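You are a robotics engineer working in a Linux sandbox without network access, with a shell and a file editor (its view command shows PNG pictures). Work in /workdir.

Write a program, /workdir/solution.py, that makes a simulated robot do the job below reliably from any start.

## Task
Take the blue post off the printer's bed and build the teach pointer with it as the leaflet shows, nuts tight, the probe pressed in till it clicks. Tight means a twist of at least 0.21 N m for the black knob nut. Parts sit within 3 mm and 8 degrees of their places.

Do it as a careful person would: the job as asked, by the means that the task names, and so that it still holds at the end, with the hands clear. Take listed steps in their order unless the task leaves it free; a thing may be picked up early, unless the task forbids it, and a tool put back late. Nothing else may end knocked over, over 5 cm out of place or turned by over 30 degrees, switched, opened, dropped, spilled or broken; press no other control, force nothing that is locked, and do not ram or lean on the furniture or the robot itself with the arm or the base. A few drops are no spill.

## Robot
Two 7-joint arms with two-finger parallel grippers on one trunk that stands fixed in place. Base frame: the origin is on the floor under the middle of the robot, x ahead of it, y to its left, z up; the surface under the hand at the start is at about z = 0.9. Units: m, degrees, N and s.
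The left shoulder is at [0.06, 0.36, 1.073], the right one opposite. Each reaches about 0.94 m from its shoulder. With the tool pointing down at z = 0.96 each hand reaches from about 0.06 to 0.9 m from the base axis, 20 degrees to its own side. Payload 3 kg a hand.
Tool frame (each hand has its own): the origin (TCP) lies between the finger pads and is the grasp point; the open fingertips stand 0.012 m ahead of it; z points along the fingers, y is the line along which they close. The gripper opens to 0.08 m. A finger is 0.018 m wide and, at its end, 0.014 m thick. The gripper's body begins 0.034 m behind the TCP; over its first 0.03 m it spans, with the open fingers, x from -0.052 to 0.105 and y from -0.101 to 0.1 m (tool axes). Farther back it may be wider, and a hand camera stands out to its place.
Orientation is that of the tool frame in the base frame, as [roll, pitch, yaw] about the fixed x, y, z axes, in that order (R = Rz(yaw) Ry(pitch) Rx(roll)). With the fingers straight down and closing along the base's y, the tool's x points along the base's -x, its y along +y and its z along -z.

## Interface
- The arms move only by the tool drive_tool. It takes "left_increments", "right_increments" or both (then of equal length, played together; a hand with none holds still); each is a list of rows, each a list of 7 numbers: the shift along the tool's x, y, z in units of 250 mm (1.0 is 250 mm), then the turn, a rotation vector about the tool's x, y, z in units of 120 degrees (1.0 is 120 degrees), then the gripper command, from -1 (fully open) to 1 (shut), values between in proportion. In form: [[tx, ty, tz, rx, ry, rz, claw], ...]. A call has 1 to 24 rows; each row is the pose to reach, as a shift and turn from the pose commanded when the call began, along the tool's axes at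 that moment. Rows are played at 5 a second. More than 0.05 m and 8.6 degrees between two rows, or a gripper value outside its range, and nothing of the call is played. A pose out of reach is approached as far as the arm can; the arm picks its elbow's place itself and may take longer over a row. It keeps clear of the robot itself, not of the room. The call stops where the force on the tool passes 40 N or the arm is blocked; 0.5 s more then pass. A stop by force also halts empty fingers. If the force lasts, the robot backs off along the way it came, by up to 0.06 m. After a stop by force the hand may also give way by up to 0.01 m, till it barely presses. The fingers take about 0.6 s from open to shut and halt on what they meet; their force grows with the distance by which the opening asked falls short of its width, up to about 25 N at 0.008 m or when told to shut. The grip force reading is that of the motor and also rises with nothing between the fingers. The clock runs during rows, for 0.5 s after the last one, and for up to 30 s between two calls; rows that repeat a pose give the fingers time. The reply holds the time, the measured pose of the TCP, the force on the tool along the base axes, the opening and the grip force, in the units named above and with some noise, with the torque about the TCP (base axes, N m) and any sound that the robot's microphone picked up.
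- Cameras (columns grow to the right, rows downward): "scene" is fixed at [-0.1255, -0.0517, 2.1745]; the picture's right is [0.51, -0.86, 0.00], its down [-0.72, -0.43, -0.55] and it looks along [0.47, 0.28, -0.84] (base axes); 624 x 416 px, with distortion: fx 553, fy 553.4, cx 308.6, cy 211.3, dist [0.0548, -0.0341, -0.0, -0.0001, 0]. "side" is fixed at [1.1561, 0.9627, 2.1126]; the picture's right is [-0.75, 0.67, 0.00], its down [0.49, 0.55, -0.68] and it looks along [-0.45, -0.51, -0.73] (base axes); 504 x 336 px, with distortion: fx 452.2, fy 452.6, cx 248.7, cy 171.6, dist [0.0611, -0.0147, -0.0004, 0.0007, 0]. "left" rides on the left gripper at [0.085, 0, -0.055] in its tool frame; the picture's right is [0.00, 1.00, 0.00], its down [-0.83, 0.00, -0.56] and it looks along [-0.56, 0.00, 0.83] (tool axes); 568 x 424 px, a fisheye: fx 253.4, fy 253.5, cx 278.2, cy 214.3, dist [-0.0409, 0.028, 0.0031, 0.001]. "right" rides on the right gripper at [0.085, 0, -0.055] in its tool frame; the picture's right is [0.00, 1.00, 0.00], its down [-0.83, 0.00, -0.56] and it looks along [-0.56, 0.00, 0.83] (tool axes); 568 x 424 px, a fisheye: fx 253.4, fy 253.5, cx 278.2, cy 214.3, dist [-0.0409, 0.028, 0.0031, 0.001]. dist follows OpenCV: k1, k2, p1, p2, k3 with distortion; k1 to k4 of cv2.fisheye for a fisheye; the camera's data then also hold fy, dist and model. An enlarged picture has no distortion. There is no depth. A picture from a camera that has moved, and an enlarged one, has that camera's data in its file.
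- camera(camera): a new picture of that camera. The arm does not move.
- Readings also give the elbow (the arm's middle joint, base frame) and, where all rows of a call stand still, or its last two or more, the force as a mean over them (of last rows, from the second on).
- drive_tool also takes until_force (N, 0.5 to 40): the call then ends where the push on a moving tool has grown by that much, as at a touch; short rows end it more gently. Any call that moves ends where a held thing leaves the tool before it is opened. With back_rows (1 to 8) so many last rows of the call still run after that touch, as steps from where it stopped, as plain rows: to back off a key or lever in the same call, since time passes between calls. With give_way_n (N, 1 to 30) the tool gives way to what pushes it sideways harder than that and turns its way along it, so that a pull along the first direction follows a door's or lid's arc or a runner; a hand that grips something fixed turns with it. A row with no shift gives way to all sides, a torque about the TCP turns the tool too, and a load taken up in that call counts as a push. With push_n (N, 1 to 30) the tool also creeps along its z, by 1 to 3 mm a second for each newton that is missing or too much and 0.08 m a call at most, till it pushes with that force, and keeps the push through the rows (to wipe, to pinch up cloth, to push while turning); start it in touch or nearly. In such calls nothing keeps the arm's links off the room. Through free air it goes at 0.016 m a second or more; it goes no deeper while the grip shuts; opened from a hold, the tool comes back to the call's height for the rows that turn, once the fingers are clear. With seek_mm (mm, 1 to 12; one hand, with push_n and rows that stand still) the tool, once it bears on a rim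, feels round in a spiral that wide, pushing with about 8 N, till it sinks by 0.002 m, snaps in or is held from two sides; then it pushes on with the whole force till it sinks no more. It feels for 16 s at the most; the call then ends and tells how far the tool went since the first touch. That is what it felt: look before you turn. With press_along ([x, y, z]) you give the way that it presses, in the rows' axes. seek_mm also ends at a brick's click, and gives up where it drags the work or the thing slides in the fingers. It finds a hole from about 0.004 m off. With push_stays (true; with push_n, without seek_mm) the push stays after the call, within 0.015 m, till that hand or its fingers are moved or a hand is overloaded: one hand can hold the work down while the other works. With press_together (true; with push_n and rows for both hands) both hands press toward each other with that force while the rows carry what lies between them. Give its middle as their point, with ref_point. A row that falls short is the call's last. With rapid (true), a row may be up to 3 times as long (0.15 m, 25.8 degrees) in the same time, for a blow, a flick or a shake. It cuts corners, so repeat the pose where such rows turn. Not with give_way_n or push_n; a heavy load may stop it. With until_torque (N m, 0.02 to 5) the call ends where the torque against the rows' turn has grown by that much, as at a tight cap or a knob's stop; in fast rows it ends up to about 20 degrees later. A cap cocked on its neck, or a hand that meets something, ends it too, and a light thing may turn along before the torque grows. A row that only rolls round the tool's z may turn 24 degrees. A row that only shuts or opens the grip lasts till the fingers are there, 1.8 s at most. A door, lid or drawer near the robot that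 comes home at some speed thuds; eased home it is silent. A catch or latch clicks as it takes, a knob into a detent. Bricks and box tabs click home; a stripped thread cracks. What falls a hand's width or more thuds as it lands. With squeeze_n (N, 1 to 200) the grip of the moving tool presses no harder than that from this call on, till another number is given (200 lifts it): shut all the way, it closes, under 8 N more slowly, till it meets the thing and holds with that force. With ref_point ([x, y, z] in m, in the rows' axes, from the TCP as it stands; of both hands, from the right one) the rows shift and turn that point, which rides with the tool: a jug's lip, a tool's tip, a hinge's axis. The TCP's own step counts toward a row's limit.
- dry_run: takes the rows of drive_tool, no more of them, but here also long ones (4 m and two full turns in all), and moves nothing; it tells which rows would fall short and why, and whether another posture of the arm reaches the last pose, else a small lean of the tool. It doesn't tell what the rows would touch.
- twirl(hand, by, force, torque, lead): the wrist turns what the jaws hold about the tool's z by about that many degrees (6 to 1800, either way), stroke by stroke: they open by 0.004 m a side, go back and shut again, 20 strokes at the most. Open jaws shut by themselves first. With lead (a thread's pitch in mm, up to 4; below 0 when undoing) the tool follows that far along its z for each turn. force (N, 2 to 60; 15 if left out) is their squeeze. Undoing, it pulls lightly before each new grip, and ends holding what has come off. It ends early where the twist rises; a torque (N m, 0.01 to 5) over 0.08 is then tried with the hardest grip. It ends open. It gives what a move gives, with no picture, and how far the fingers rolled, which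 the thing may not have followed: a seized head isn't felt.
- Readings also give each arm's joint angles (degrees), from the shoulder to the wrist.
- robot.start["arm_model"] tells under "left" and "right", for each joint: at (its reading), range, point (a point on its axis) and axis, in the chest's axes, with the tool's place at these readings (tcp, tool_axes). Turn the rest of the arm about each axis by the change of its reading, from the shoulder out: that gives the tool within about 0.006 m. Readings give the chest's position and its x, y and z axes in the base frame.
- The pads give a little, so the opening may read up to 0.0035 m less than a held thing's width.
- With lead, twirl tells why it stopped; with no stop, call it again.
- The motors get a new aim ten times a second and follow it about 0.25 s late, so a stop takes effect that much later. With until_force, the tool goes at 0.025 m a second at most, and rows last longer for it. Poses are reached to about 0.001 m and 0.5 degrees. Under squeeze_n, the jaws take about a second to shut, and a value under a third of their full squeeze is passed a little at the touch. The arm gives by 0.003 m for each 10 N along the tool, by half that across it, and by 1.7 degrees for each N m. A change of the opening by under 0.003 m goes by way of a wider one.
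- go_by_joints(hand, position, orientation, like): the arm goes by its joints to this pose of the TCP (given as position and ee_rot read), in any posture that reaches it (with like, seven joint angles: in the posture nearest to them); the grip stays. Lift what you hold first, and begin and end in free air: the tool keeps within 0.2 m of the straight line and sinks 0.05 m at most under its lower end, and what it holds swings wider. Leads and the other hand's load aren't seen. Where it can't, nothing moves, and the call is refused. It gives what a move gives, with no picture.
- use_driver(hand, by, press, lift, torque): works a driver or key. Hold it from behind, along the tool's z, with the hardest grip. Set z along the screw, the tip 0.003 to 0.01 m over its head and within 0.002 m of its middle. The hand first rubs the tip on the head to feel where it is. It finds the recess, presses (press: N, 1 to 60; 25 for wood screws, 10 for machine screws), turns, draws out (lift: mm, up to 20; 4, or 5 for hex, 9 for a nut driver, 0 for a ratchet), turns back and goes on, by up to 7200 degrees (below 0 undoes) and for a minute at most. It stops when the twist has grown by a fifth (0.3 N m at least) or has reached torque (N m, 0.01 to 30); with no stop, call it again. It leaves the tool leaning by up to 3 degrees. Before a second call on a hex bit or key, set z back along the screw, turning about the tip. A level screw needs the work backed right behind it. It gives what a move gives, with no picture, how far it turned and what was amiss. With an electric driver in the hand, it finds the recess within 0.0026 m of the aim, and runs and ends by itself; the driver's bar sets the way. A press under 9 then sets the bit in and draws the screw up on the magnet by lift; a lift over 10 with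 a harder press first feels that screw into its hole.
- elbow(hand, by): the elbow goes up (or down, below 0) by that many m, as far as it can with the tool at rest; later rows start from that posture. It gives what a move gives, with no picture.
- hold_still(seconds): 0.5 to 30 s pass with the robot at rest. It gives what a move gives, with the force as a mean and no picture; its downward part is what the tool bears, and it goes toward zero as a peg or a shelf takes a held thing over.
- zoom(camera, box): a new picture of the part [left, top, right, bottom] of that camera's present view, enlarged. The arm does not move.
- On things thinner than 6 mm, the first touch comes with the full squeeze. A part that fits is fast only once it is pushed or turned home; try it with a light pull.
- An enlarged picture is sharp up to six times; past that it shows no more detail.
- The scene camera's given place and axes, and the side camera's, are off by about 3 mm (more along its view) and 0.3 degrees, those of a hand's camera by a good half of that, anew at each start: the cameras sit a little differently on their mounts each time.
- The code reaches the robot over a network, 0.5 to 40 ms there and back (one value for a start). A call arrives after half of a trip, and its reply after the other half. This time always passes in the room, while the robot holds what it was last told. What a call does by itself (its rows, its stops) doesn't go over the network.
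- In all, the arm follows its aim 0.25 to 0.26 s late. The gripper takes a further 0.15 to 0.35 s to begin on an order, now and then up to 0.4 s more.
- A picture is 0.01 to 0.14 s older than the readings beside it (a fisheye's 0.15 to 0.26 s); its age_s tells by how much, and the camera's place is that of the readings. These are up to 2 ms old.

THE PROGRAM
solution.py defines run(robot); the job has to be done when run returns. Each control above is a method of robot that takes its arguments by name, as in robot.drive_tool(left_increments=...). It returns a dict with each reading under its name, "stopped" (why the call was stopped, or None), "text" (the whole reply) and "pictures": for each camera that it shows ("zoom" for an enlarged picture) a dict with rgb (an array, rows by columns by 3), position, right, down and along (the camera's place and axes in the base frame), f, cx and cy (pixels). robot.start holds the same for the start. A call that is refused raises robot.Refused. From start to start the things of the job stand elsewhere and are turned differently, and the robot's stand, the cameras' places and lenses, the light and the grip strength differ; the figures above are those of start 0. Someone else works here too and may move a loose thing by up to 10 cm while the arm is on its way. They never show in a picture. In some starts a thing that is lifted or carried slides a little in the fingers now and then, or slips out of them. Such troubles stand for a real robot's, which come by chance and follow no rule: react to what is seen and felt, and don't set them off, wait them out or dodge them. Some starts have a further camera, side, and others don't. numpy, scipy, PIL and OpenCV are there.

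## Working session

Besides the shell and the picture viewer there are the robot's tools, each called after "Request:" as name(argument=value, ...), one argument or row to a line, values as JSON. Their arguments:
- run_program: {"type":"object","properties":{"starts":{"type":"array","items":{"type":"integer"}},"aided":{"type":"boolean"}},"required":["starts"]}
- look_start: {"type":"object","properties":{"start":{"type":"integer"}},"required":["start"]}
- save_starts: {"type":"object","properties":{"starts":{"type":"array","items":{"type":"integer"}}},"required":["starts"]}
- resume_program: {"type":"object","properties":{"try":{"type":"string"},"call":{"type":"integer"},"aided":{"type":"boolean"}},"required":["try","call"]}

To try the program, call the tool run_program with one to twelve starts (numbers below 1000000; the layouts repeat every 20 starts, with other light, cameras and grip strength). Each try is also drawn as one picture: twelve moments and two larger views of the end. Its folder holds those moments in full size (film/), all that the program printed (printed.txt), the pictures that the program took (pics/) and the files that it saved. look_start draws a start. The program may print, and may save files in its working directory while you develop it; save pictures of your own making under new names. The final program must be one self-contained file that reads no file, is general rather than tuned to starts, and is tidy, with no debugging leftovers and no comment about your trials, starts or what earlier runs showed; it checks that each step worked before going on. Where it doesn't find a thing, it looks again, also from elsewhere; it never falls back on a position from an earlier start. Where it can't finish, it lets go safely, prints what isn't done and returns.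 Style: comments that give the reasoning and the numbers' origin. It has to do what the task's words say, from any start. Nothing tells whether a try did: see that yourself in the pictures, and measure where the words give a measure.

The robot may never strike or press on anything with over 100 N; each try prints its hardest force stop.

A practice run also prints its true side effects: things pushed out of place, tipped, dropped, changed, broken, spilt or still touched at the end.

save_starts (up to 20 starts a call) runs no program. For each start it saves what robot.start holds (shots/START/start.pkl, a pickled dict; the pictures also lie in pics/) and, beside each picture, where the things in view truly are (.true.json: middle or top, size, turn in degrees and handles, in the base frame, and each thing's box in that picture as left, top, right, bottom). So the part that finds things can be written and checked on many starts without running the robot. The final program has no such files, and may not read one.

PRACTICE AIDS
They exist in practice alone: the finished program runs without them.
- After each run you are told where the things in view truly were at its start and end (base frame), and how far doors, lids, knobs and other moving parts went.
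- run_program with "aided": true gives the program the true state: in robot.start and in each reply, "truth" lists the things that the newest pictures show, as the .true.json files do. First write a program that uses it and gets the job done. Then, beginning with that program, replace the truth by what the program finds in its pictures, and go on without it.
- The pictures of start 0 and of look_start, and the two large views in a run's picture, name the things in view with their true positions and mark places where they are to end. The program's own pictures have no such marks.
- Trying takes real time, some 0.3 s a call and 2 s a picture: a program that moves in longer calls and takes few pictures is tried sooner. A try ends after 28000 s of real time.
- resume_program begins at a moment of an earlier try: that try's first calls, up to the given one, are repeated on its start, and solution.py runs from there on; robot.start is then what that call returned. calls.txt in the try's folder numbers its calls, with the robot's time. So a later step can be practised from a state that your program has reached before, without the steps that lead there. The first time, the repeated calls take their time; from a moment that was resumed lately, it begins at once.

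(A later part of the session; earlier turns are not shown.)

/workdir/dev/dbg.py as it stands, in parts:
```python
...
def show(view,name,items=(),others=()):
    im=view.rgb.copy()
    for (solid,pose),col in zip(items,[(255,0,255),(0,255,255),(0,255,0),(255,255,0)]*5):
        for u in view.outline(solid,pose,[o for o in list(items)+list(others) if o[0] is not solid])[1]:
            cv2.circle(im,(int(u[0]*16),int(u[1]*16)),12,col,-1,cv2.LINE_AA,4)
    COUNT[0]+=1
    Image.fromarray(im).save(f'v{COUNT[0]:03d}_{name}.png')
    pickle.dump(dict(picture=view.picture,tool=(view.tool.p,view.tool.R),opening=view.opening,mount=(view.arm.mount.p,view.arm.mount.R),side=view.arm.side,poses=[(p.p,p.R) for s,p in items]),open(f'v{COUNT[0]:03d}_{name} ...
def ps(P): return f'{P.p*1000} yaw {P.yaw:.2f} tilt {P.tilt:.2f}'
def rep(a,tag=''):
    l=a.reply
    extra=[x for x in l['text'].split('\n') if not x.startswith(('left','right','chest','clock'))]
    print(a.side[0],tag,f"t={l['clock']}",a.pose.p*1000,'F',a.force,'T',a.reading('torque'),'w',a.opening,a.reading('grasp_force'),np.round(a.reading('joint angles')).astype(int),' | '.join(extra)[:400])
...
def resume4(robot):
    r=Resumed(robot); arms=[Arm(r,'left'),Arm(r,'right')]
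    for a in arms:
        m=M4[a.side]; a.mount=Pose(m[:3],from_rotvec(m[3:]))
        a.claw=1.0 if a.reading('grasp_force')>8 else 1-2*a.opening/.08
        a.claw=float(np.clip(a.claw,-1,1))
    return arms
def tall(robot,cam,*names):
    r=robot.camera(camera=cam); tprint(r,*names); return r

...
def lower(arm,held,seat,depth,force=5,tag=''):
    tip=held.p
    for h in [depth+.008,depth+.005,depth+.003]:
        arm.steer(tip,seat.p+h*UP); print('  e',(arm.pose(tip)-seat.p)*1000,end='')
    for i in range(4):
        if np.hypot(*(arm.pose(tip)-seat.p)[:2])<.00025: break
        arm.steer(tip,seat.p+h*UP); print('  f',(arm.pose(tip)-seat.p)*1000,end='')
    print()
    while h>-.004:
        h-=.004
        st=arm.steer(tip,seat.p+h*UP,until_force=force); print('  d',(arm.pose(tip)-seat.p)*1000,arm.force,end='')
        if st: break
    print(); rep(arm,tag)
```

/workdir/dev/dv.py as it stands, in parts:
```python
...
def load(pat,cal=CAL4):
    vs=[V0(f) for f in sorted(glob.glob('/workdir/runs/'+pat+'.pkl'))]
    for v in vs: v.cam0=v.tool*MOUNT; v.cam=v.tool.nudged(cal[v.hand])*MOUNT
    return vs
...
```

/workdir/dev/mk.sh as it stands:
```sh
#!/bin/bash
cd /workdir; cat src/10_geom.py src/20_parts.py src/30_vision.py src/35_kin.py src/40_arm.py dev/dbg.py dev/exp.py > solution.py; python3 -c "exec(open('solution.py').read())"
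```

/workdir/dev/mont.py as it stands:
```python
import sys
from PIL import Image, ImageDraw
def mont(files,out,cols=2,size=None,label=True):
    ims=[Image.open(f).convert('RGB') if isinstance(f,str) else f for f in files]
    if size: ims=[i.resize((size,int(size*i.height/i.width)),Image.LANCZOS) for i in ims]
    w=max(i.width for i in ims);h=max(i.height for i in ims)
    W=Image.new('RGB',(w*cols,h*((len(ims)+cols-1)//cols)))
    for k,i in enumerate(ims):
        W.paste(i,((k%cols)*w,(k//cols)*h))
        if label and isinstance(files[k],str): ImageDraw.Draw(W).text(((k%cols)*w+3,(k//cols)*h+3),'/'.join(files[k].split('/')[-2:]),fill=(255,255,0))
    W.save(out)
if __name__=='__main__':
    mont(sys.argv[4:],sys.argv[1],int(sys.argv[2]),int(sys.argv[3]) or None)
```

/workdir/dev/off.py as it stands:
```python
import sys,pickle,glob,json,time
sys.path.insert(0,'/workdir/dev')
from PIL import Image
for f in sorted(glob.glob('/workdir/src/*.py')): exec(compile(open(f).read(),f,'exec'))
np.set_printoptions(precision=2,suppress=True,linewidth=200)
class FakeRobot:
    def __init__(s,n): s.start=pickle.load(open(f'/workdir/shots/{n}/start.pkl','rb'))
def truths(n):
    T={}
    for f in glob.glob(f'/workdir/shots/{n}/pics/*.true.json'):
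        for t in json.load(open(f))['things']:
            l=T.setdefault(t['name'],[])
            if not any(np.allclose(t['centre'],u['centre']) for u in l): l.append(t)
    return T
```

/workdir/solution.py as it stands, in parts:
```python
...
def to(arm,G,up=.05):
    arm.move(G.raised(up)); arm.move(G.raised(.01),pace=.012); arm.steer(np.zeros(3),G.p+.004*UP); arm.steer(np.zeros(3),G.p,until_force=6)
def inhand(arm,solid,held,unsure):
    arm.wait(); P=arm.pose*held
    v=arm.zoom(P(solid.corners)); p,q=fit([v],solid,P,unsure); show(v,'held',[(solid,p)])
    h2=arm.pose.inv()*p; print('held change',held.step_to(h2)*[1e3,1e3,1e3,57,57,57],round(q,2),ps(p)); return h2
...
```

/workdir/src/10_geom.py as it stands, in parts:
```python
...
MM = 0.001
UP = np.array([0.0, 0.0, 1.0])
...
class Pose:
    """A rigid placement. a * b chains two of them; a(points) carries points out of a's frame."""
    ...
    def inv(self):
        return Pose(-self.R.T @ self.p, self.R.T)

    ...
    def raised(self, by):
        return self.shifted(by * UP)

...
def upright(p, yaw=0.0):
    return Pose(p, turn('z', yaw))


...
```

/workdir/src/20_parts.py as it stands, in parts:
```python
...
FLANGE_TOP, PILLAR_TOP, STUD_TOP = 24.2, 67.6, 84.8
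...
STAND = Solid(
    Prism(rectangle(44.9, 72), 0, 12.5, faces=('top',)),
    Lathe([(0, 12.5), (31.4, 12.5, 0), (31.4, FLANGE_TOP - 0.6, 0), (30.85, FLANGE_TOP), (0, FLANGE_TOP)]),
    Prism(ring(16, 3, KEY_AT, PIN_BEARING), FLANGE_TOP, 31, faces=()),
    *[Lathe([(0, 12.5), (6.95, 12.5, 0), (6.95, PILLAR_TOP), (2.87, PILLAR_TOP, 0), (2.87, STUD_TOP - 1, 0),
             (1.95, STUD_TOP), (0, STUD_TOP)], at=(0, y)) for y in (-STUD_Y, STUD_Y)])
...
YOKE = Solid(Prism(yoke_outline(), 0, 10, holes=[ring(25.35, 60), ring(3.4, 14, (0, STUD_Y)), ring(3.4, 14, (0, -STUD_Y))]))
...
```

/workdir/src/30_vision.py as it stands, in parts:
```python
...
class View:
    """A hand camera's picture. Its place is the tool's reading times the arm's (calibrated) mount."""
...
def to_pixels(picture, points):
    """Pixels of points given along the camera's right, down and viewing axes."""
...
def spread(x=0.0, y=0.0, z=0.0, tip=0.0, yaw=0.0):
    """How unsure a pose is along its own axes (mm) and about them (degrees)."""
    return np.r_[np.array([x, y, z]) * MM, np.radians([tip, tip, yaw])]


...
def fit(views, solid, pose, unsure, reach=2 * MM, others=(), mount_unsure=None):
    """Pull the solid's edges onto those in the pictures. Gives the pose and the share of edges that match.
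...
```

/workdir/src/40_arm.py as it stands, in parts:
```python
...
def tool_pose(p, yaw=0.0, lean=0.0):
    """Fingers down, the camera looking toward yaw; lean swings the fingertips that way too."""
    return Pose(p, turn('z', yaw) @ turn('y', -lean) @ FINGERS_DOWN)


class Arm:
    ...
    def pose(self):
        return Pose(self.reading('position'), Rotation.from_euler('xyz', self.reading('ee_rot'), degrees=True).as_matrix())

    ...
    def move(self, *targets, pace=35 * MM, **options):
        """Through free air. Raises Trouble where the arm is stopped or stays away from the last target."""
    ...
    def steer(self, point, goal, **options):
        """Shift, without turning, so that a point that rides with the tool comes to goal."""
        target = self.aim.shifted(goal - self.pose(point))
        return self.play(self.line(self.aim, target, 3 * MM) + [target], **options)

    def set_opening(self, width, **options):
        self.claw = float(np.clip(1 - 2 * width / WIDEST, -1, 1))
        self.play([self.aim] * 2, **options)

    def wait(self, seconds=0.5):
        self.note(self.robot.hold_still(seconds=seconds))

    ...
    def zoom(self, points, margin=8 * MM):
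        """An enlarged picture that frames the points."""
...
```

Request:
resume_program(
  try="008_start4",
  call=122,
  aided=true,
)

```text
start 4: the program ran to its end; ended at 236 s after 69 calls; force stops 2, the hardest at 41 N; side effects: none; picture: runs/009_start4/film.png
truly, at the start (base frame, m): blue printed part middle [0.848, 0.067, 1.058], turned 113.0 degrees; pin adapter middle [0.5, 0.22, 0.915], turned -70.0 degrees; clamp yoke middle [0.585, 0.19, 0.919], turned -90.0 degrees; grip collar middle [0.614, -0.286, 0.926], turned 23.0 degrees; nose cap middle [0.665, 0.231, 0.919], turned -56.0 degrees; tip guard middle [0.661, -0.086, 0.923], turned -178.0 degrees; black knob nut middle [0.535, -0.142, 0.913], turned 68.0 degrees; black knob nut middle [0.649, 0.03, 0.911], turned 139.0 degrees; steel probe middle [0.58, -0.175, 0.93], turned -90.0 degrees; print key middle [0.795, -0.212, 1.061], slid to -0.0 (shut 0.0, open 0.003); stop key middle [0.796, -0.249, 1.061], slid to -0.0 (shut 0.0, open 0.003); pointer leaflet middle [0.539, 0.561, 1.033], turned -93.0 degrees; heat key middle [0.795, -0.212, 1.03], slid to -0.0 (shut 0.0, open 0.003); printed gear middle [0.7, 0.4, 0.908], turned -90.0 degrees; feed key middle [0.796, -0.249, 1.03], slid to -0.0 (shut 0.0, open 0.003); printed test cube middle [0.735, 0.31, 0.91], turned 21.0 degrees
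truly, at the end (base frame, m): blue printed part middle [0.551, 0.03, 1.011], turned 150.0 degrees; pin adapter middle [0.551, 0.03, 0.941], turned -90.0 degrees; clamp yoke middle [0.503, 0.169, 0.909], turned -47.0 degrees; grip collar middle [0.614, -0.286, 0.926], turned 23.0 degrees; nose cap middle [0.665, 0.231, 0.919], turned -56.0 degrees; tip guard middle [0.661, -0.086, 0.923], turned -178.0 degrees; black knob nut middle [0.535, -0.142, 0.913], turned 68.0 degrees; black knob nut middle [0.65, 0.03, 0.911], turned 138.0 degrees; steel probe middle [0.58, -0.175, 0.93], turned -90.0 degrees; flange stand middle [0.551, 0.03, 0.946], turned -90.0 degrees; pointer kit tray middle [0.541, 0.03, 0.907], turned -90.0 degrees; hex key middle [0.7, 0.14, 0.902], turned -78.0 degrees; pliers middle [0.723, -0.09, 0.908], turned 82.0 degrees; printed test cube middle [0.735, 0.31, 0.91], turned 21.0 degrees; heat key middle [0.795, -0.212, 1.03], slid to -0.0 (shut 0.0, open 0.003); bed key middle [0.795, -0.212, 0.999], slid to -0.0 (shut 0.0, open 0.003)
truly, parts that move: print key slides from 0 (shut) to 3 (open) mm: -0 at the start, -0 to -0 on the way, -0 at the end; stop key slides from 0 (shut) to 3 (open) mm: -0 at the start, -0 to -0 on the way, -0 at the end; heat key slides from 0 (shut) to 3 (open) mm: -0 at the start, -0 to -0 on the way, -0 at the end; feed key slides from 0 (shut) to 3 (open) mm: -0 at the start, -0 to -0 on the way, -0 at the end; print bed slides from 0 (shut) to 170 (open) mm: 170 at the start, 170 to 170 on the way, 170 at the end; head cable chain slides from 0 (shut) to 55 (open) mm: 0 at the start, 0 to 0 on the way, 0 at the end; printer gantry slides from 0 (shut) to 168 (open) mm: 0.1 at the start, 0.1 to 0.1 on the way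, 0.1 at the end; print head slides from 0 (shut) to 110 (open) mm: 0 at the start, 0 to 0 on the way, 0 at the end
l shut t=171.4 [585.7 189.5 921.6] F [ 0.6 -0.8  3.2] T [-0.04, 0.07, -0.05] w 0.057 21.9 [ 17  13   1 126   0  41 -72] 
held change [ 0.52 -0.92  1.17 -0.32 -0.26 -0.07] 0.91 [500.46 169.91 976.86] yaw 45.03 tilt 0.36
  e [ 0.16 -1.59  8.86]  e [ 0.55 -0.59  5.96]  e [ 0.59 -0.63  5.87]  f [ 0.6  -0.64  5.87]  f [ 0.6  -0.64  5.87]  f [ 0.6  -0.64  5.87]  f [ 0.61 -0.55  5.87]
  d [ 1.51 -0.45  5.77] [-0.4  0.8  2.9]
l set t=186.6 [501.3 170.  916.2] F [-0.4  0.8  2.9] T [-0.01, 0.09, -0.06] w 0.057 22.1 [ 20   3   4 141   0  36 -22] stops so far: 1, the hardest at 41 N | stopped in row 2 (left hand): the force on the tool passed its limit at 41 N (the readings are from after the stop); the commanded pose is now the measured one
[501.33 169.42 904.  ] yaw 45.01 tilt 0.00 0.9368932038834952
   TRUE clamp yoke [0.501, 0.17, 0.909] -45.0 0 [0.904, 0.914]
l shut t=199.0 [457.  214.2 928.7] F [ 0.7 -0.9  1. ] T [-0.03, 0.04, 0.02] w 0.0019 0.1 [ 31 -11  -9 161  29  12 -50] stops so far: 2, the hardest at 41 N | stopped in row 1 (left hand): the force on the tool passed its limit at 40 N (the readings are from after the stop); the commanded pose is now the measured one
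held change [-0.    0.46  0.16 -0.04  0.05 -0.49] 0.37 [501.6  170.04 959.46] yaw 44.51 tilt 0.07
   TRUE clamp yoke [0.503, 0.169, 0.909] -47.0 0 [0.904, 0.914]
held change [-0.02 -0.18  0.39 -1.1   0.07 -0.56] 0.31 [ 550.36   28.69 1107.07] yaw -0.48 tilt 1.34
  e [ 0.09  0.46 24.57]  e [-0.31 -0.44 22.47]  e [ 1.39 -0.04 19.67]  f [ 0.29  0.26 20.57]  f [-0.51  0.96 20.87]  f [ 0.09 -0.64 20.67]  f [-0.31  0.86 19.77]
  d [-0.78 -0.44 15.77] [1.2 0.  0.6]  d [ 0.49  0.36 12.87] [0.2 0.2 0.1]  d [-0.41  0.56  8.57] [-1.4 -0.9  0.1]  d [0.69 0.06 4.57] [-0.2 -0.7 -0.2]  d [0.72 0.16 4.07] [-0.5  0.3  0.9]
l yoke t=227.2 [ 549.9   92.5 1000.8] F [-0.5  0.3  0.9] T [0.0, -0.03, 0.01] w 0.0 17.6 [ 32   3  -7 128  26  43 -82] stops so far: 2, the hardest at 41 N | stopped in row 3 (left hand): the force on the tool changed by as much as was asked; the commanded pose now lies on the row's line, as far along as the tool got
   TRUE clamp yoke [0.503, 0.169, 0.909] -47.0 0 [0.904, 0.914]
   TRUE clamp yoke [0.503, 0.169, 0.909] -47.0 0 [0.904, 0.914]
   TRUE blue printed part [0.551, 0.03, 1.011] 150.0 0 [0.942, 1.08]
l  t=236.1 [ 467.1   28.4 1024.4] F [-0.8  0.1  0.6] T [0.01, 0.0, -0.01] w 0.0448 0.1 [  7  -9  34 142 -33  26  69] stops so far: 2, the hardest at 41 N
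```

```bash
cd /workdir; python3 dev/mont.py /tmp/m.png 3 568 runs/009_start4/v00[1-7]*.png; ls runs/009_start4/film; cat runs/009_start4/calls.txt | sed -n '124,170p' | tr '\n' ';'
```

```text
00_102s.png
01_112s.png
02_125s.png
03_133s.png
04_140s.png
05_156s.png
06_164s.png
07_182s.png
08_193s.png
09_204s.png
10_229s.png
11_236s.png
124 161.0 s camera;125 161.0 s camera;126 162.2 s drive_tool;127 164.1 s drive_tool;128 165.8 s drive_tool;129 167.3 s drive_tool;130 168.7 s drive_tool;131 169.6 s drive_tool;132 171.4 s drive_tool;133 172.8 s drive_tool;134 175.0 s drive_tool;135 176.0 s hold_still;136 176.1 s zoom;137 177.6 s drive_tool;138 179.0 s drive_tool;139 180.1 s drive_tool;140 181.2 s drive_tool;141 182.2 s drive_tool;142 183.3 s drive_tool;143 184.4 s drive_tool;144 185.6 s drive_tool;145 186.6 s drive_tool;146 187.7 s drive_tool;147 189.2 s drive_tool;148 190.2 s drive_tool;149 191.2 s hold_still;150 191.2 s camera;151 191.4 s zoom;152 191.4 s camera;153 192.8 s drive_tool;154 194.1 s drive_tool;155 195.6 s drive_tool;156 196.8 s drive_tool;157 197.8 s drive_tool;158 199.0 s drive_tool;159 200.5 s drive_tool;160 201.4 s drive_tool;161 202.5 s hold_still;162 202.5 s zoom;163 202.7 s camera;164 204.5 s drive_tool;165 206.5 s drive_tool;166 207.5 s hold_still;167 207.6 s zoom;168 208.7 s drive_tool;169 213.0 s drive_tool;170 214.1 s hold_still;
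```

View /tmp/m.png

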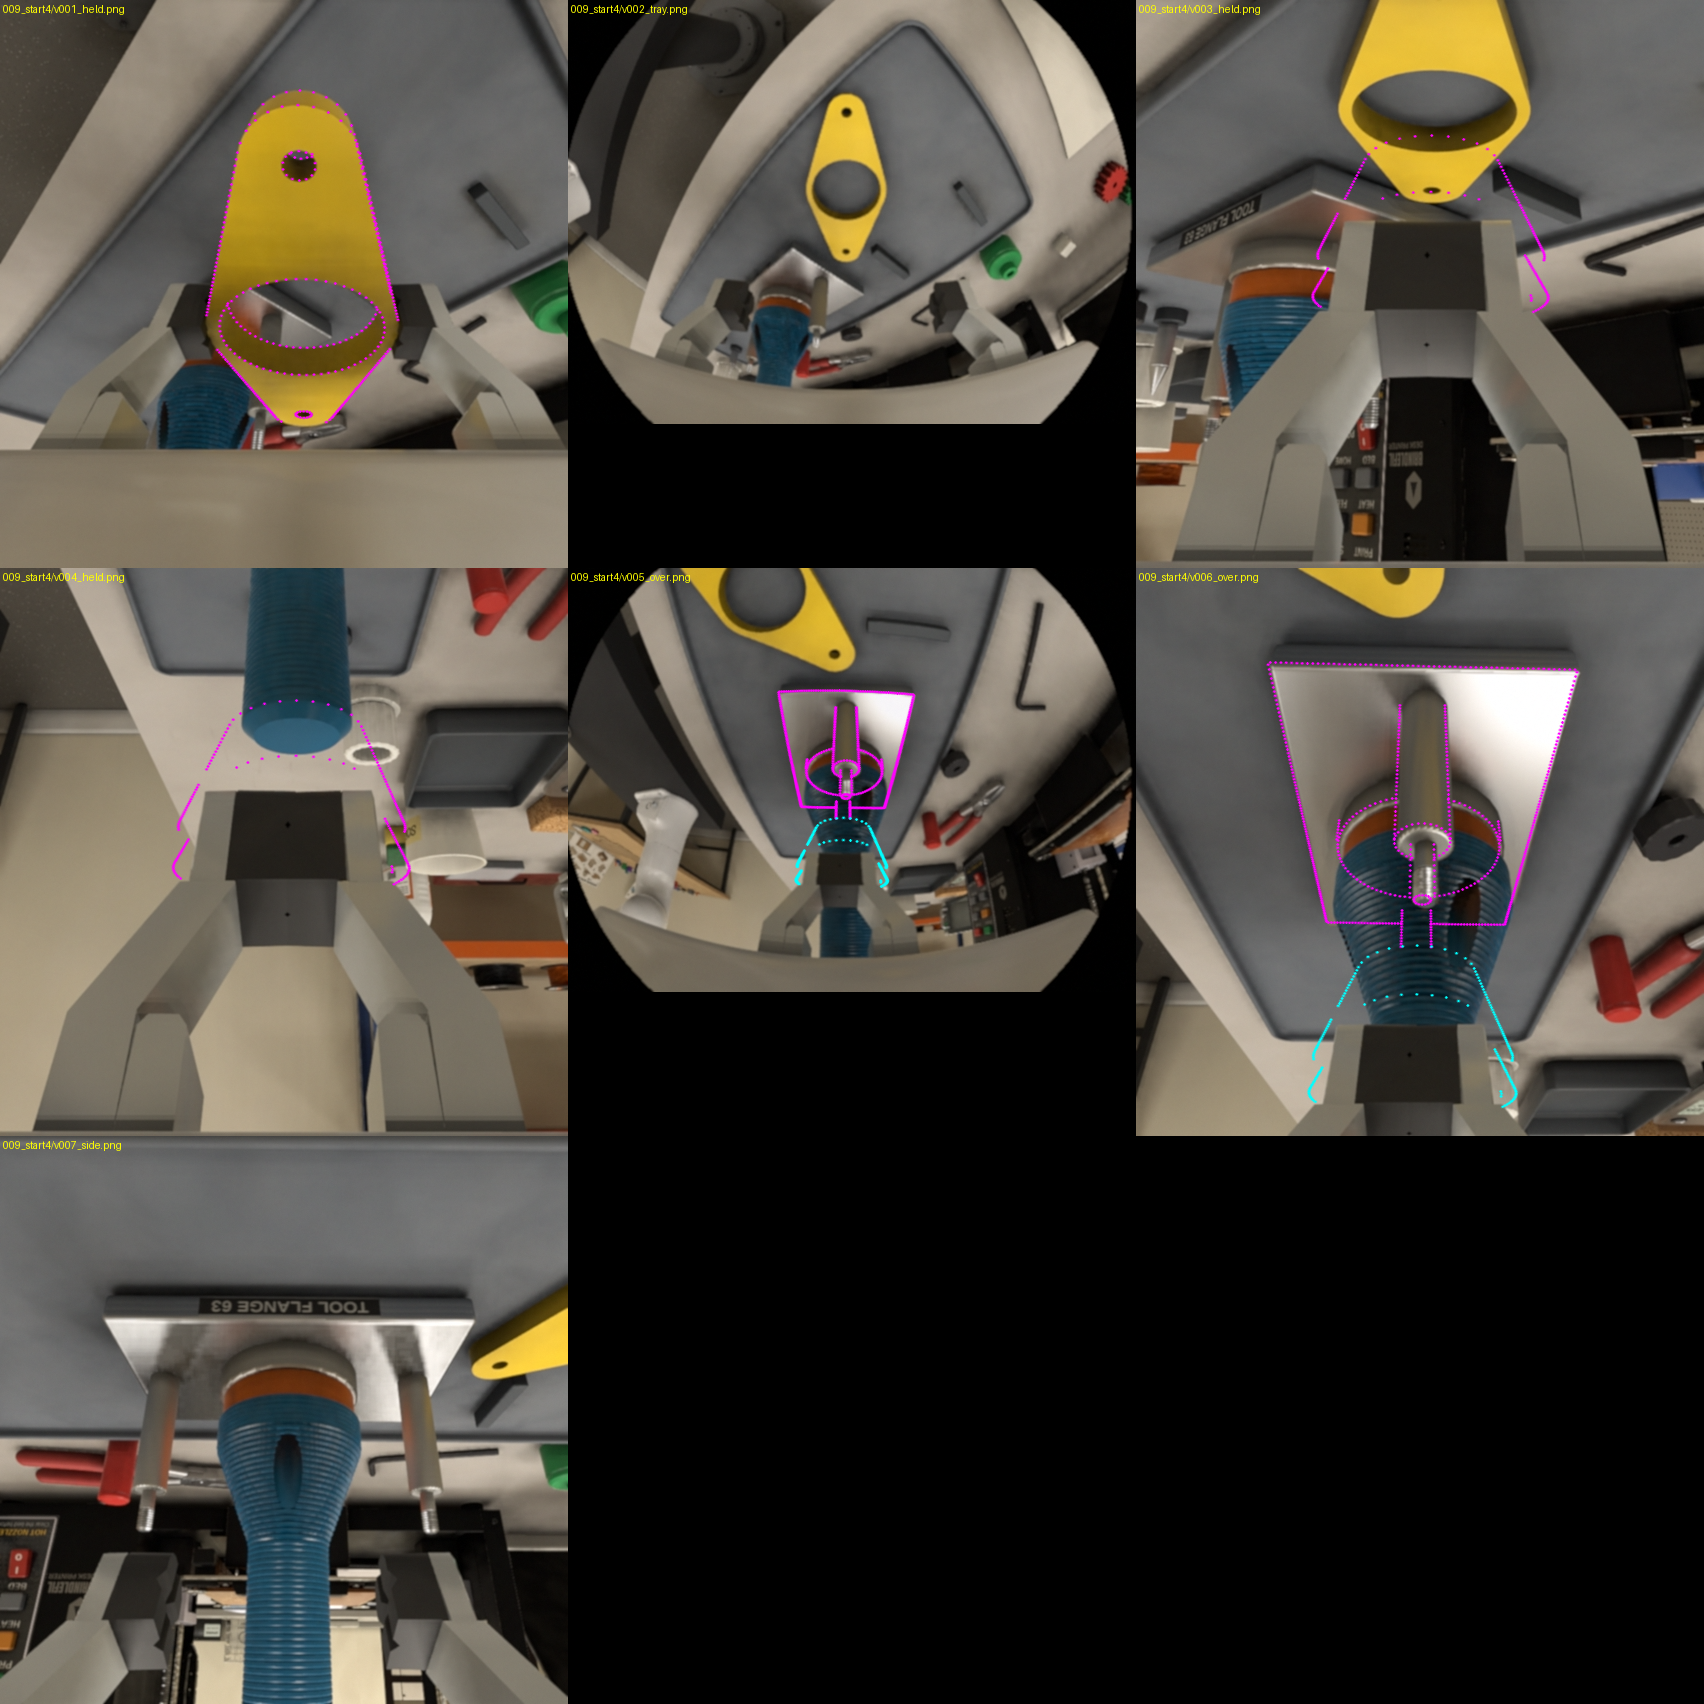

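```bash
cd /workdir; cat >> dev/off.py <<'E'
from PIL import ImageDraw
class FA: pass
def loadv(f):
    d=pickle.load(open(f,'rb')); a=FA(); a.pose=Pose(*d['tool']); a.opening=d['opening']; a.mount=Pose(*d['mount']); a.side=d['side']
    v=View(d['picture'],a); v.poses=[Pose(*p) for p in d['poses']]; return v
def grid(v,O,U,V,ur,vr,px=1000,step=.02,gamma=1,proj=None):
    us=np.arange(ur[0],ur[1],1/px); vs=np.arange(vr[1],vr[0],-1/px)
    P=np.array(O)+us[None,:,None]*np.array(U)+vs[:,None,None]*np.array(V)
    uv=(proj or v.project)(P).astype(np.float32)
    im=cv2.remap(v.rgb if hasattr(v,'rgb') else v,uv[...,0],uv[...,1],cv2.INTER_CUBIC); im=(255*(im/255.)**gamma).astype(np.uint8)
    I=Image.fromarray(im); d=ImageDraw.Draw(I)
    for u in np.arange(np.ceil(ur[0]/step)*step,ur[1],step):
        c=(u-ur[0])*px; d.text((c+2,2),f'{u*1000:.0f}',fill=(255,255,0))
        for r in range(0,len(vs),4): d.point((c,r),fill=(255,0,255))
    for w in np.arange(np.ceil(vr[0]/step)*step,vr[1],step):
        c=(vr[1]-w)*px; d.text((2,c+2),f'{w*1000:.0f}',fill=(255,255,0))
        for r in range(0,len(us),4): d.point((r,c),fill=(255,0,255))
    return np.array(I)
def save(ims,f='/tmp/m.png',cols=None):
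    cols=cols or len(ims); h=max(i.shape[0] for i in ims); w=max(i.shape[1] for i in ims); rows=-(-len(ims)//cols)
    M=np.zeros((h*rows,w*cols,3),np.uint8)
    for k,i in enumerate(ims): M[k//cols*h:k//cols*h+i.shape[0],k%cols*w:k%cols*w+i.shape[1]]=i
    Image.fromarray(M).save(f)
E
cat > /tmp/a.py <<'E'
exec(open('/workdir/dev/off.py').read())
v=loadv('runs/009_start4/v002_tray.pkl')
a=grid(v,[.55,.03,.914],[1,0,0],[0,1,0],(-.15,.15),(.0,.36),2200)
p=pickle.load(open('runs/003_start4/leaf.pkl','rb')); cam=Pose(p['position'],np.c_[p['right'],p['down'],p['along']]); print(cam.p)
b=grid(p['rgb'],[.55,.03,.9],[1,0,0],[0,1,0],(-.3,.3),(.1,.82),1100,.04,proj=lambda P:to_pixels(p,cam.inv()(P)))
save([a,b])
for s in range(20):
    T=truths(s)
    y=np.array(T['clamp yoke'][0]['centre'])-[.035,.16,0]
    print(s,y[:2],[(n,np.round(np.array(t['centre'])[:2]-y[:2],3).tolist(),t.get('yaw'),t['size'] if s in(1,9) else '') for n in ['pointer leaflet','pointer kit tray','flange stand'] for t in T.get(n,[])])
E
python3 /tmp/a.py
```

```text
[0.23 0.56 1.24]
0 [0.35 0.13] []
1 [ 0.35 -0.02] []
2 [ 0.4  -0.07] []
3 [0.35 0.08] []
4 [0.55 0.03] [('pointer leaflet', [-0.011, 0.531], -93.0, '')]
5 [ 0.5  -0.02] []
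6 [0.45 0.03] []
7 [0.35 0.08] []
8 [0.55 0.03] [('pointer leaflet', [0.0, 0.517], -90.0, '')]
9 [ 0.35 -0.02] []
10 [0.4  0.03] []
11 [ 0.4  -0.02] []
12 [0.35 0.03] []
13 [ 0.5  -0.02] []
14 [0.45 0.03] []
15 [0.35 0.13] []
16 [0.35 0.08] []
17 [ 0.35 -0.02] []
18 [0.55 0.03] []
19 [0.55 0.03] []
```

View /tmp/m.png

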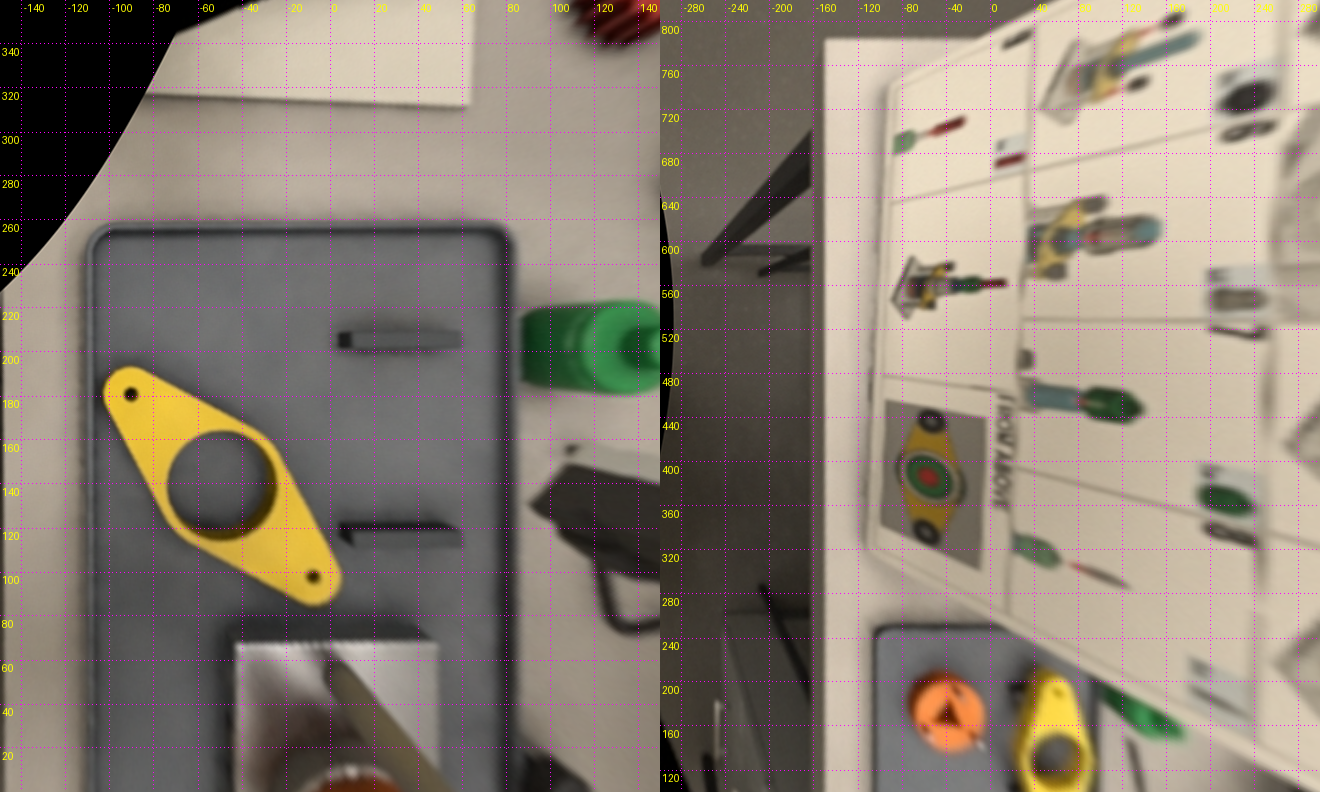

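```bash
cd /workdir; python3 - <<'E'
s=open('dev/exp.py').read()
h=s[:s.index('def run')]
open('dev/dbg.py','a').write(h)
s=open('dev/dbg.py').read()
s=s.replace("arm.steer(tip,seat.p+h*UP); print","arm.steer(tip,seat.p+h*UP,until_force=8); print")
open('dev/dbg.py','w').write(s)
E
cat > dev/exp.py <<'E'
def run(robot):
    L,R=resume4(robot)
    stand=upright([.5505,.03,.904])
    L.set_opening(.08)
    yoke=upright([.5013,.1694,.904],45)
    G=tool_pose(yoke.p+[0,0,.0135],-45)
    to(L,G); L.set_opening(0); rep(L,'shut'); held=L.pose.inv()*yoke
    L.move(L.aim.raised(.02),pace=.02)
    spot=upright(stand.p+[-.038,.14,0],38); T=spot*held.inv()
    L.move(T.raised(.015),pace=.02); lower(L,held,spot,0,tag='set')
    L.set_opening(.08); L.move(L.aim.raised(.12)); L.wait()
    v=L.zoom(spot(YOKE.corners)); yoke,q=fit([v],YOKE,spot,spread(3,3,0,0,3)); print(ps(yoke),q); tall(robot,'left','clamp yoke')
    L.set_opening(.036)
    G=yoke*tool_pose([0,.062,.0155],-90,20)
    to(L,G); L.set_opening(0); rep(L,'shut'); held=L.pose.inv()*yoke
    L.move(L.aim.raised(.06),pace=.02); held=inhand(L,YOKE,held,spread(2,2,2,5,5)); tall(robot,'left','clamp yoke')
    L.move(L.aim.raised(.14))
    seat=stand*Pose([0,0,PILLAR_TOP*MM]); T=seat*held.inv()
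    L.move(T.raised(.135)); held=inhand(L,YOKE,held,spread(2,2,2,5,5)); T=seat*held.inv(); tall(robot,'left','clamp yoke')
    L.move(T.raised(.125)); L.move(T.raised(.035),pace=.015,until_force=8); L.wait()
    show(L.zoom(stand(STAND.corners)),'over',[(STAND,stand),(YOKE,L.pose*held)])
    lower(L,held,seat,.0172,tag='yoke'); tall(robot,'left','clamp yoke')
    L.set_opening(.045); L.move(L.aim.raised(.15),pace=.015); tall(robot,'left','clamp yoke','blue printed part')
E
dev/mk.sh
```

```text
(no output)
```

Request:
resume_program(
  try="009_start4",
  call=149,
  aided=true,
)

```text
start 4: the program crashed; ended at 222 s after 30 calls; force stops 1, the hardest at 41 N; side effects: none; picture: runs/010_start4/film.png
truly, at the start (base frame, m): blue printed part middle [0.848, 0.067, 1.058], turned 113.0 degrees; pin adapter middle [0.5, 0.22, 0.915], turned -70.0 degrees; clamp yoke middle [0.585, 0.19, 0.919], turned -90.0 degrees; grip collar middle [0.614, -0.286, 0.926], turned 23.0 degrees; nose cap middle [0.665, 0.231, 0.919], turned -56.0 degrees; tip guard middle [0.661, -0.086, 0.923], turned -178.0 degrees; black knob nut middle [0.535, -0.142, 0.913], turned 68.0 degrees; black knob nut middle [0.649, 0.03, 0.911], turned 139.0 degrees; steel probe middle [0.58, -0.175, 0.93], turned -90.0 degrees; print key middle [0.795, -0.212, 1.061], slid to -0.0 (shut 0.0, open 0.003); stop key middle [0.796, -0.249, 1.061], slid to -0.0 (shut 0.0, open 0.003); pointer leaflet middle [0.539, 0.561, 1.033], turned -93.0 degrees; heat key middle [0.795, -0.212, 1.03], slid to -0.0 (shut 0.0, open 0.003); printed gear middle [0.7, 0.4, 0.908], turned -90.0 degrees; feed key middle [0.796, -0.249, 1.03], slid to -0.0 (shut 0.0, open 0.003);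 printed test cube middle [0.735, 0.31, 0.91], turned 21.0 degrees
truly, at the end (base frame, m): blue printed part middle [0.552, 0.028, 1.011], turned 149.0 degrees; pin adapter middle [0.552, 0.028, 0.941], turned -91.0 degrees; clamp yoke middle [0.524, 0.156, 0.909], turned -50.0 degrees; grip collar middle [0.614, -0.286, 0.926], turned 23.0 degrees; nose cap middle [0.665, 0.231, 0.919], turned -56.0 degrees; tip guard middle [0.661, -0.086, 0.923], turned -178.0 degrees; black knob nut middle [0.536, -0.143, 0.913], turned 68.0 degrees; black knob nut middle [0.651, 0.029, 0.911], turned 141.0 degrees; steel probe middle [0.581, -0.177, 0.93], turned -91.0 degrees; pointer kit tray middle [0.542, 0.028, 0.907], turned -90.0 degrees; flange stand middle [0.552, 0.028, 0.946], turned -91.0 degrees; hex key middle [0.7, 0.14, 0.902], turned -78.0 degrees; printed test cube middle [0.735, 0.31, 0.91], turned 21.0 degrees; printed gear middle [0.7, 0.4, 0.908], turned -90.0 degrees; pointer leaflet middle [0.539, 0.561, 1.033], turned -93.0 degrees; printed gear middle [0.748, 0.445, 0.908], turned -53.0 degrees
truly, parts that move: print key slides from 0 (shut) to 3 (open) mm: -0 at the start, -0 to -0 on the way, -0 at the end; stop key slides from 0 (shut) to 3 (open) mm: -0 at the start, -0 to -0 on the way, -0 at the end; heat key slides from 0 (shut) to 3 (open) mm: -0 at the start, -0 to -0 on the way, -0 at the end; feed key slides from 0 (shut) to 3 (open) mm: -0 at the start, -0 to -0 on the way, -0 at the end; print bed slides from 0 (shut) to 170 (open) mm: 170 at the start, 170 to 170 on the way, 170 at the end; head cable chain slides from 0 (shut) to 55 (open) mm: 0 at the start, 0 to 0 on the way, 0 at the end
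l shut t=200.0 [501.9 170.8 917.8] F [ 0.5 -0.4 -0.1] T [-0.02, -0.02, 0.0] w 0.0573 21.7 [ 19   3   4 141   0  36 -22] stops so far: 1, the hardest at 41 N
  e [-0.53 -1.02  6.9 ]  e [-0.85  0.16  4.5 ]  e [1.17 0.38 3.5 ]  f [-0.13 -0.22  2.6 ]  f [-0.13 -0.12  2.5 ]
  d [ 0.77 -0.72  0.2 ] [ 0.6 -0.2 -0.4]  d [ 0.75 -0.84 -0.1 ] [0.3 0.4 0.4]
l set t=209.3 [514.  170.5 917.7] F [0.3 0.4 0.4] T [-0.03, 0.02, -0.01] w 0.0573 21.8 [ 19   4   4 139   0  37 -29] stops so far: 1, the hardest at 41 N | stopped in row 3 (left hand): the force on the tool changed by as much as was asked; the commanded pose now lies on the row's line, as far along as the tool got
[514.57 170.   904.  ] yaw 38.27 tilt 0.00 0.9496021220159151
   TRUE clamp yoke [0.514, 0.17, 0.909] -52.0 0 [0.904, 0.914]
l shut t=221.3 [474.3 220.5 920.2] F [-2.8  2.9  0.1] T [0.0, 0.02, -0.01] w 0.0155 22.3 [ 29  -7  -8 157  38  15 -66] stops so far: 1, the hardest at 41 N
Traceback (most recent call last):
  File "solution.py", line 727, in run
    L.move(L.aim.raised(.06),pace=.02); held=inhand(L,YOKE,held,spread(2,2,2,5,5)); tall(robot,'left','clamp yoke')
    ~~~~~~^^^^^^^^^^^^^^^^^^^^^^^^^^^^
  File "solution.py", line 583, in move
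    raise Trouble(f'the {self.side} arm was stopped: {self.reply["stopped"]}')
<run_path>.Trouble: the left arm was stopped: stopped in row 2 (left hand): the held thing left the tool; the commanded pose is now the measured one
```

```bash
cd /workdir; tail -12 runs/010_start4/calls.txt | tr '\n' ';'; cat > dev/exp.py <<'E'
def run(robot):
    L,R=resume4(robot)
    stand=upright([.5505,.03,.904])
    yoke=upright([.51457,.170,.904],38.27)
    L.set_opening(.036)
    G=yoke*tool_pose([0,.065,.0135],-90,10)
    to(L,G); rep(L); L.steer(np.zeros(3),G.p-.003*UP,until_force=3); rep(L,'floor'); L.wait(); show(L.zoom(L.pose.p,.03),'pre',[(YOKE,yoke)])
    L.set_opening(0); rep(L,'shut'); held=L.pose.inv()*yoke
    L.wait(); show(L.zoom(L.pose.p,.03),'shut',[(YOKE,yoke)]); tall(robot,'left','clamp yoke')
    L.move(L.aim.raised(.06),pace=.02); held=inhand(L,YOKE,held,spread(2,2,2,5,5)); tall(robot,'left','clamp yoke')
    L.move(L.aim.raised(.14))
    seat=stand*Pose([0,0,PILLAR_TOP*MM]); T=seat*held.inv()
    L.move(T.raised(.135)); held=inhand(L,YOKE,held,spread(2,2,2,5,5)); T=seat*held.inv(); tall(robot,'left','clamp yoke')
    L.move(T.raised(.125)); L.move(T.raised(.035),pace=.015,until_force=8); L.wait()
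    show(L.zoom(stand(STAND.corners)),'over',[(STAND,stand),(YOKE,L.pose*held)])
    lower(L,held,seat,.0172,tag='yoke'); tall(robot,'left','clamp yoke')
    L.set_opening(.045); L.move(L.aim.raised(.15),pace=.015); tall(robot,'left','clamp yoke','blue printed part')
E
dev/mk.sh
```

```text
168 210.7 s drive_tool;169 212.2 s drive_tool;170 213.2 s hold_still;171 213.2 s zoom;172 213.3 s camera;173 214.9 s drive_tool;174 216.2 s drive_tool;175 217.7 s drive_tool;176 218.9 s drive_tool;177 220.0 s drive_tool;178 221.3 s drive_tool;179 222.2 s drive_tool;
```

Request:
resume_program(
  try="010_start4",
  call=170,
  aided=true,
)

```text
start 4: the program crashed; ended at 231 s after 20 calls; force stops 0; side effects: none; picture: runs/011_start4/film.png
truly, at the start (base frame, m): blue printed part middle [0.848, 0.067, 1.058], turned 113.0 degrees; pin adapter middle [0.5, 0.22, 0.915], turned -70.0 degrees; clamp yoke middle [0.585, 0.19, 0.919], turned -90.0 degrees; grip collar middle [0.614, -0.286, 0.926], turned 23.0 degrees; nose cap middle [0.665, 0.231, 0.919], turned -56.0 degrees; tip guard middle [0.661, -0.086, 0.923], turned -178.0 degrees; black knob nut middle [0.535, -0.142, 0.913], turned 68.0 degrees; black knob nut middle [0.649, 0.03, 0.911], turned 139.0 degrees; steel probe middle [0.58, -0.175, 0.93], turned -90.0 degrees; print key middle [0.795, -0.212, 1.061], slid to -0.0 (shut 0.0, open 0.003); stop key middle [0.796, -0.249, 1.061], slid to -0.0 (shut 0.0, open 0.003); pointer leaflet middle [0.539, 0.561, 1.033], turned -93.0 degrees; heat key middle [0.795, -0.212, 1.03], slid to -0.0 (shut 0.0, open 0.003); printed gear middle [0.7, 0.4, 0.908], turned -90.0 degrees; feed key middle [0.796, -0.249, 1.03], slid to -0.0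 (shut 0.0, open 0.003); printed test cube middle [0.735, 0.31, 0.91], turned 21.0 degrees
truly, at the end (base frame, m): blue printed part middle [0.551, 0.03, 1.011], turned 150.0 degrees; pin adapter middle [0.55, 0.03, 0.941], turned -90.0 degrees; clamp yoke middle [0.492, 0.2, 0.909], turned -53.0 degrees; grip collar middle [0.614, -0.286, 0.926], turned 23.0 degrees; nose cap middle [0.665, 0.231, 0.919], turned -56.0 degrees; tip guard middle [0.661, -0.086, 0.923], turned -178.0 degrees; black knob nut middle [0.535, -0.142, 0.913], turned 68.0 degrees; black knob nut middle [0.649, 0.03, 0.911], turned 138.0 degrees; steel probe middle [0.58, -0.175, 0.93], turned -90.0 degrees; flange stand middle [0.55, 0.03, 0.946], turned -90.0 degrees; pointer kit tray middle [0.54, 0.03, 0.907], turned -90.0 degrees; hex key middle [0.7, 0.14, 0.902], turned -78.0 degrees; printed test cube middle [0.735, 0.31, 0.91], turned 21.0 degrees; printed gear middle [0.7, 0.4, 0.908], turned -90.0 degrees; pointer leaflet middle [0.539, 0.561, 1.033], turned -93.0 degrees; printed gear middle [0.748, 0.445, 0.908], turned -53.0 degrees
truly, parts that move: print key slides from 0 (shut) to 3 (open) mm: -0 at the start, -0 to -0 on the way, -0 at the end; stop key slides from 0 (shut) to 3 (open) mm: -0 at the start, -0 to -0 on the way, -0 at the end; heat key slides from 0 (shut) to 3 (open) mm: -0 at the start, -0 to -0 on the way, -0 at the end; feed key slides from 0 (shut) to 3 (open) mm: -0 at the start, -0 to -0 on the way, -0 at the end
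l  t=221.2 [474.3 221.2 918. ] F [0.1 0.1 0.1] T [0.03, 0.01, -0.01] w 0.0362 0.1 [ 19  -6  -1 154  14  24 -45] stops so far: 1, the hardest at 41 N
l floor t=222.2 [474.5 221.3 917.7] F [-0.7  0.4  0.6] T [0.0, 0.03, -0.03] w 0.0362 0.1 [ 19  -6  -1 154  14  24 -45] stops so far: 1, the hardest at 41 N | stopped in row 2 (left hand): the force on the tool changed by as much as was asked; the commanded pose now lies on the row's line, as far along as the tool got
l shut t=224.8 [474.5 221.2 917.7] F [0.1 0.4 0.7] T [-0.03, 0.04, 0.02] w 0.0262 21.9 [ 19  -6  -1 154  14  24 -45] stops so far: 1, the hardest at 41 N
   TRUE clamp yoke [0.514, 0.17, 0.909] -52.0 0 [0.904, 0.914]
held change [ 0.22  0.03 -0.09 -0.39 -0.25 -0.02] 0.42 [514.13 169.96 963.21] yaw 38.25 tilt 0.47
   TRUE clamp yoke [0.512, 0.173, 0.942] -52.0 28 [0.904, 0.979]
Traceback (most recent call last):
  File "solution.py", line 722, in run
    L.move(L.aim.raised(.14))
    ~~~~~~^^^^^^^^^^^^^^^^^^^
  File "solution.py", line 583, in move
    raise Trouble(f'the {self.side} arm was stopped: {self.reply["stopped"]}')
<run_path>.Trouble: the left arm was stopped: stopped in row 6 (left hand): the held thing left the tool; the commanded pose is now the measured one
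```

```bash
cd /workdir; python3 dev/mont.py /tmp/m.png 3 568 runs/011_start4/v00[1-3]*.png runs/005_start4/fing[0-2].png
```

```text
(no output)
```

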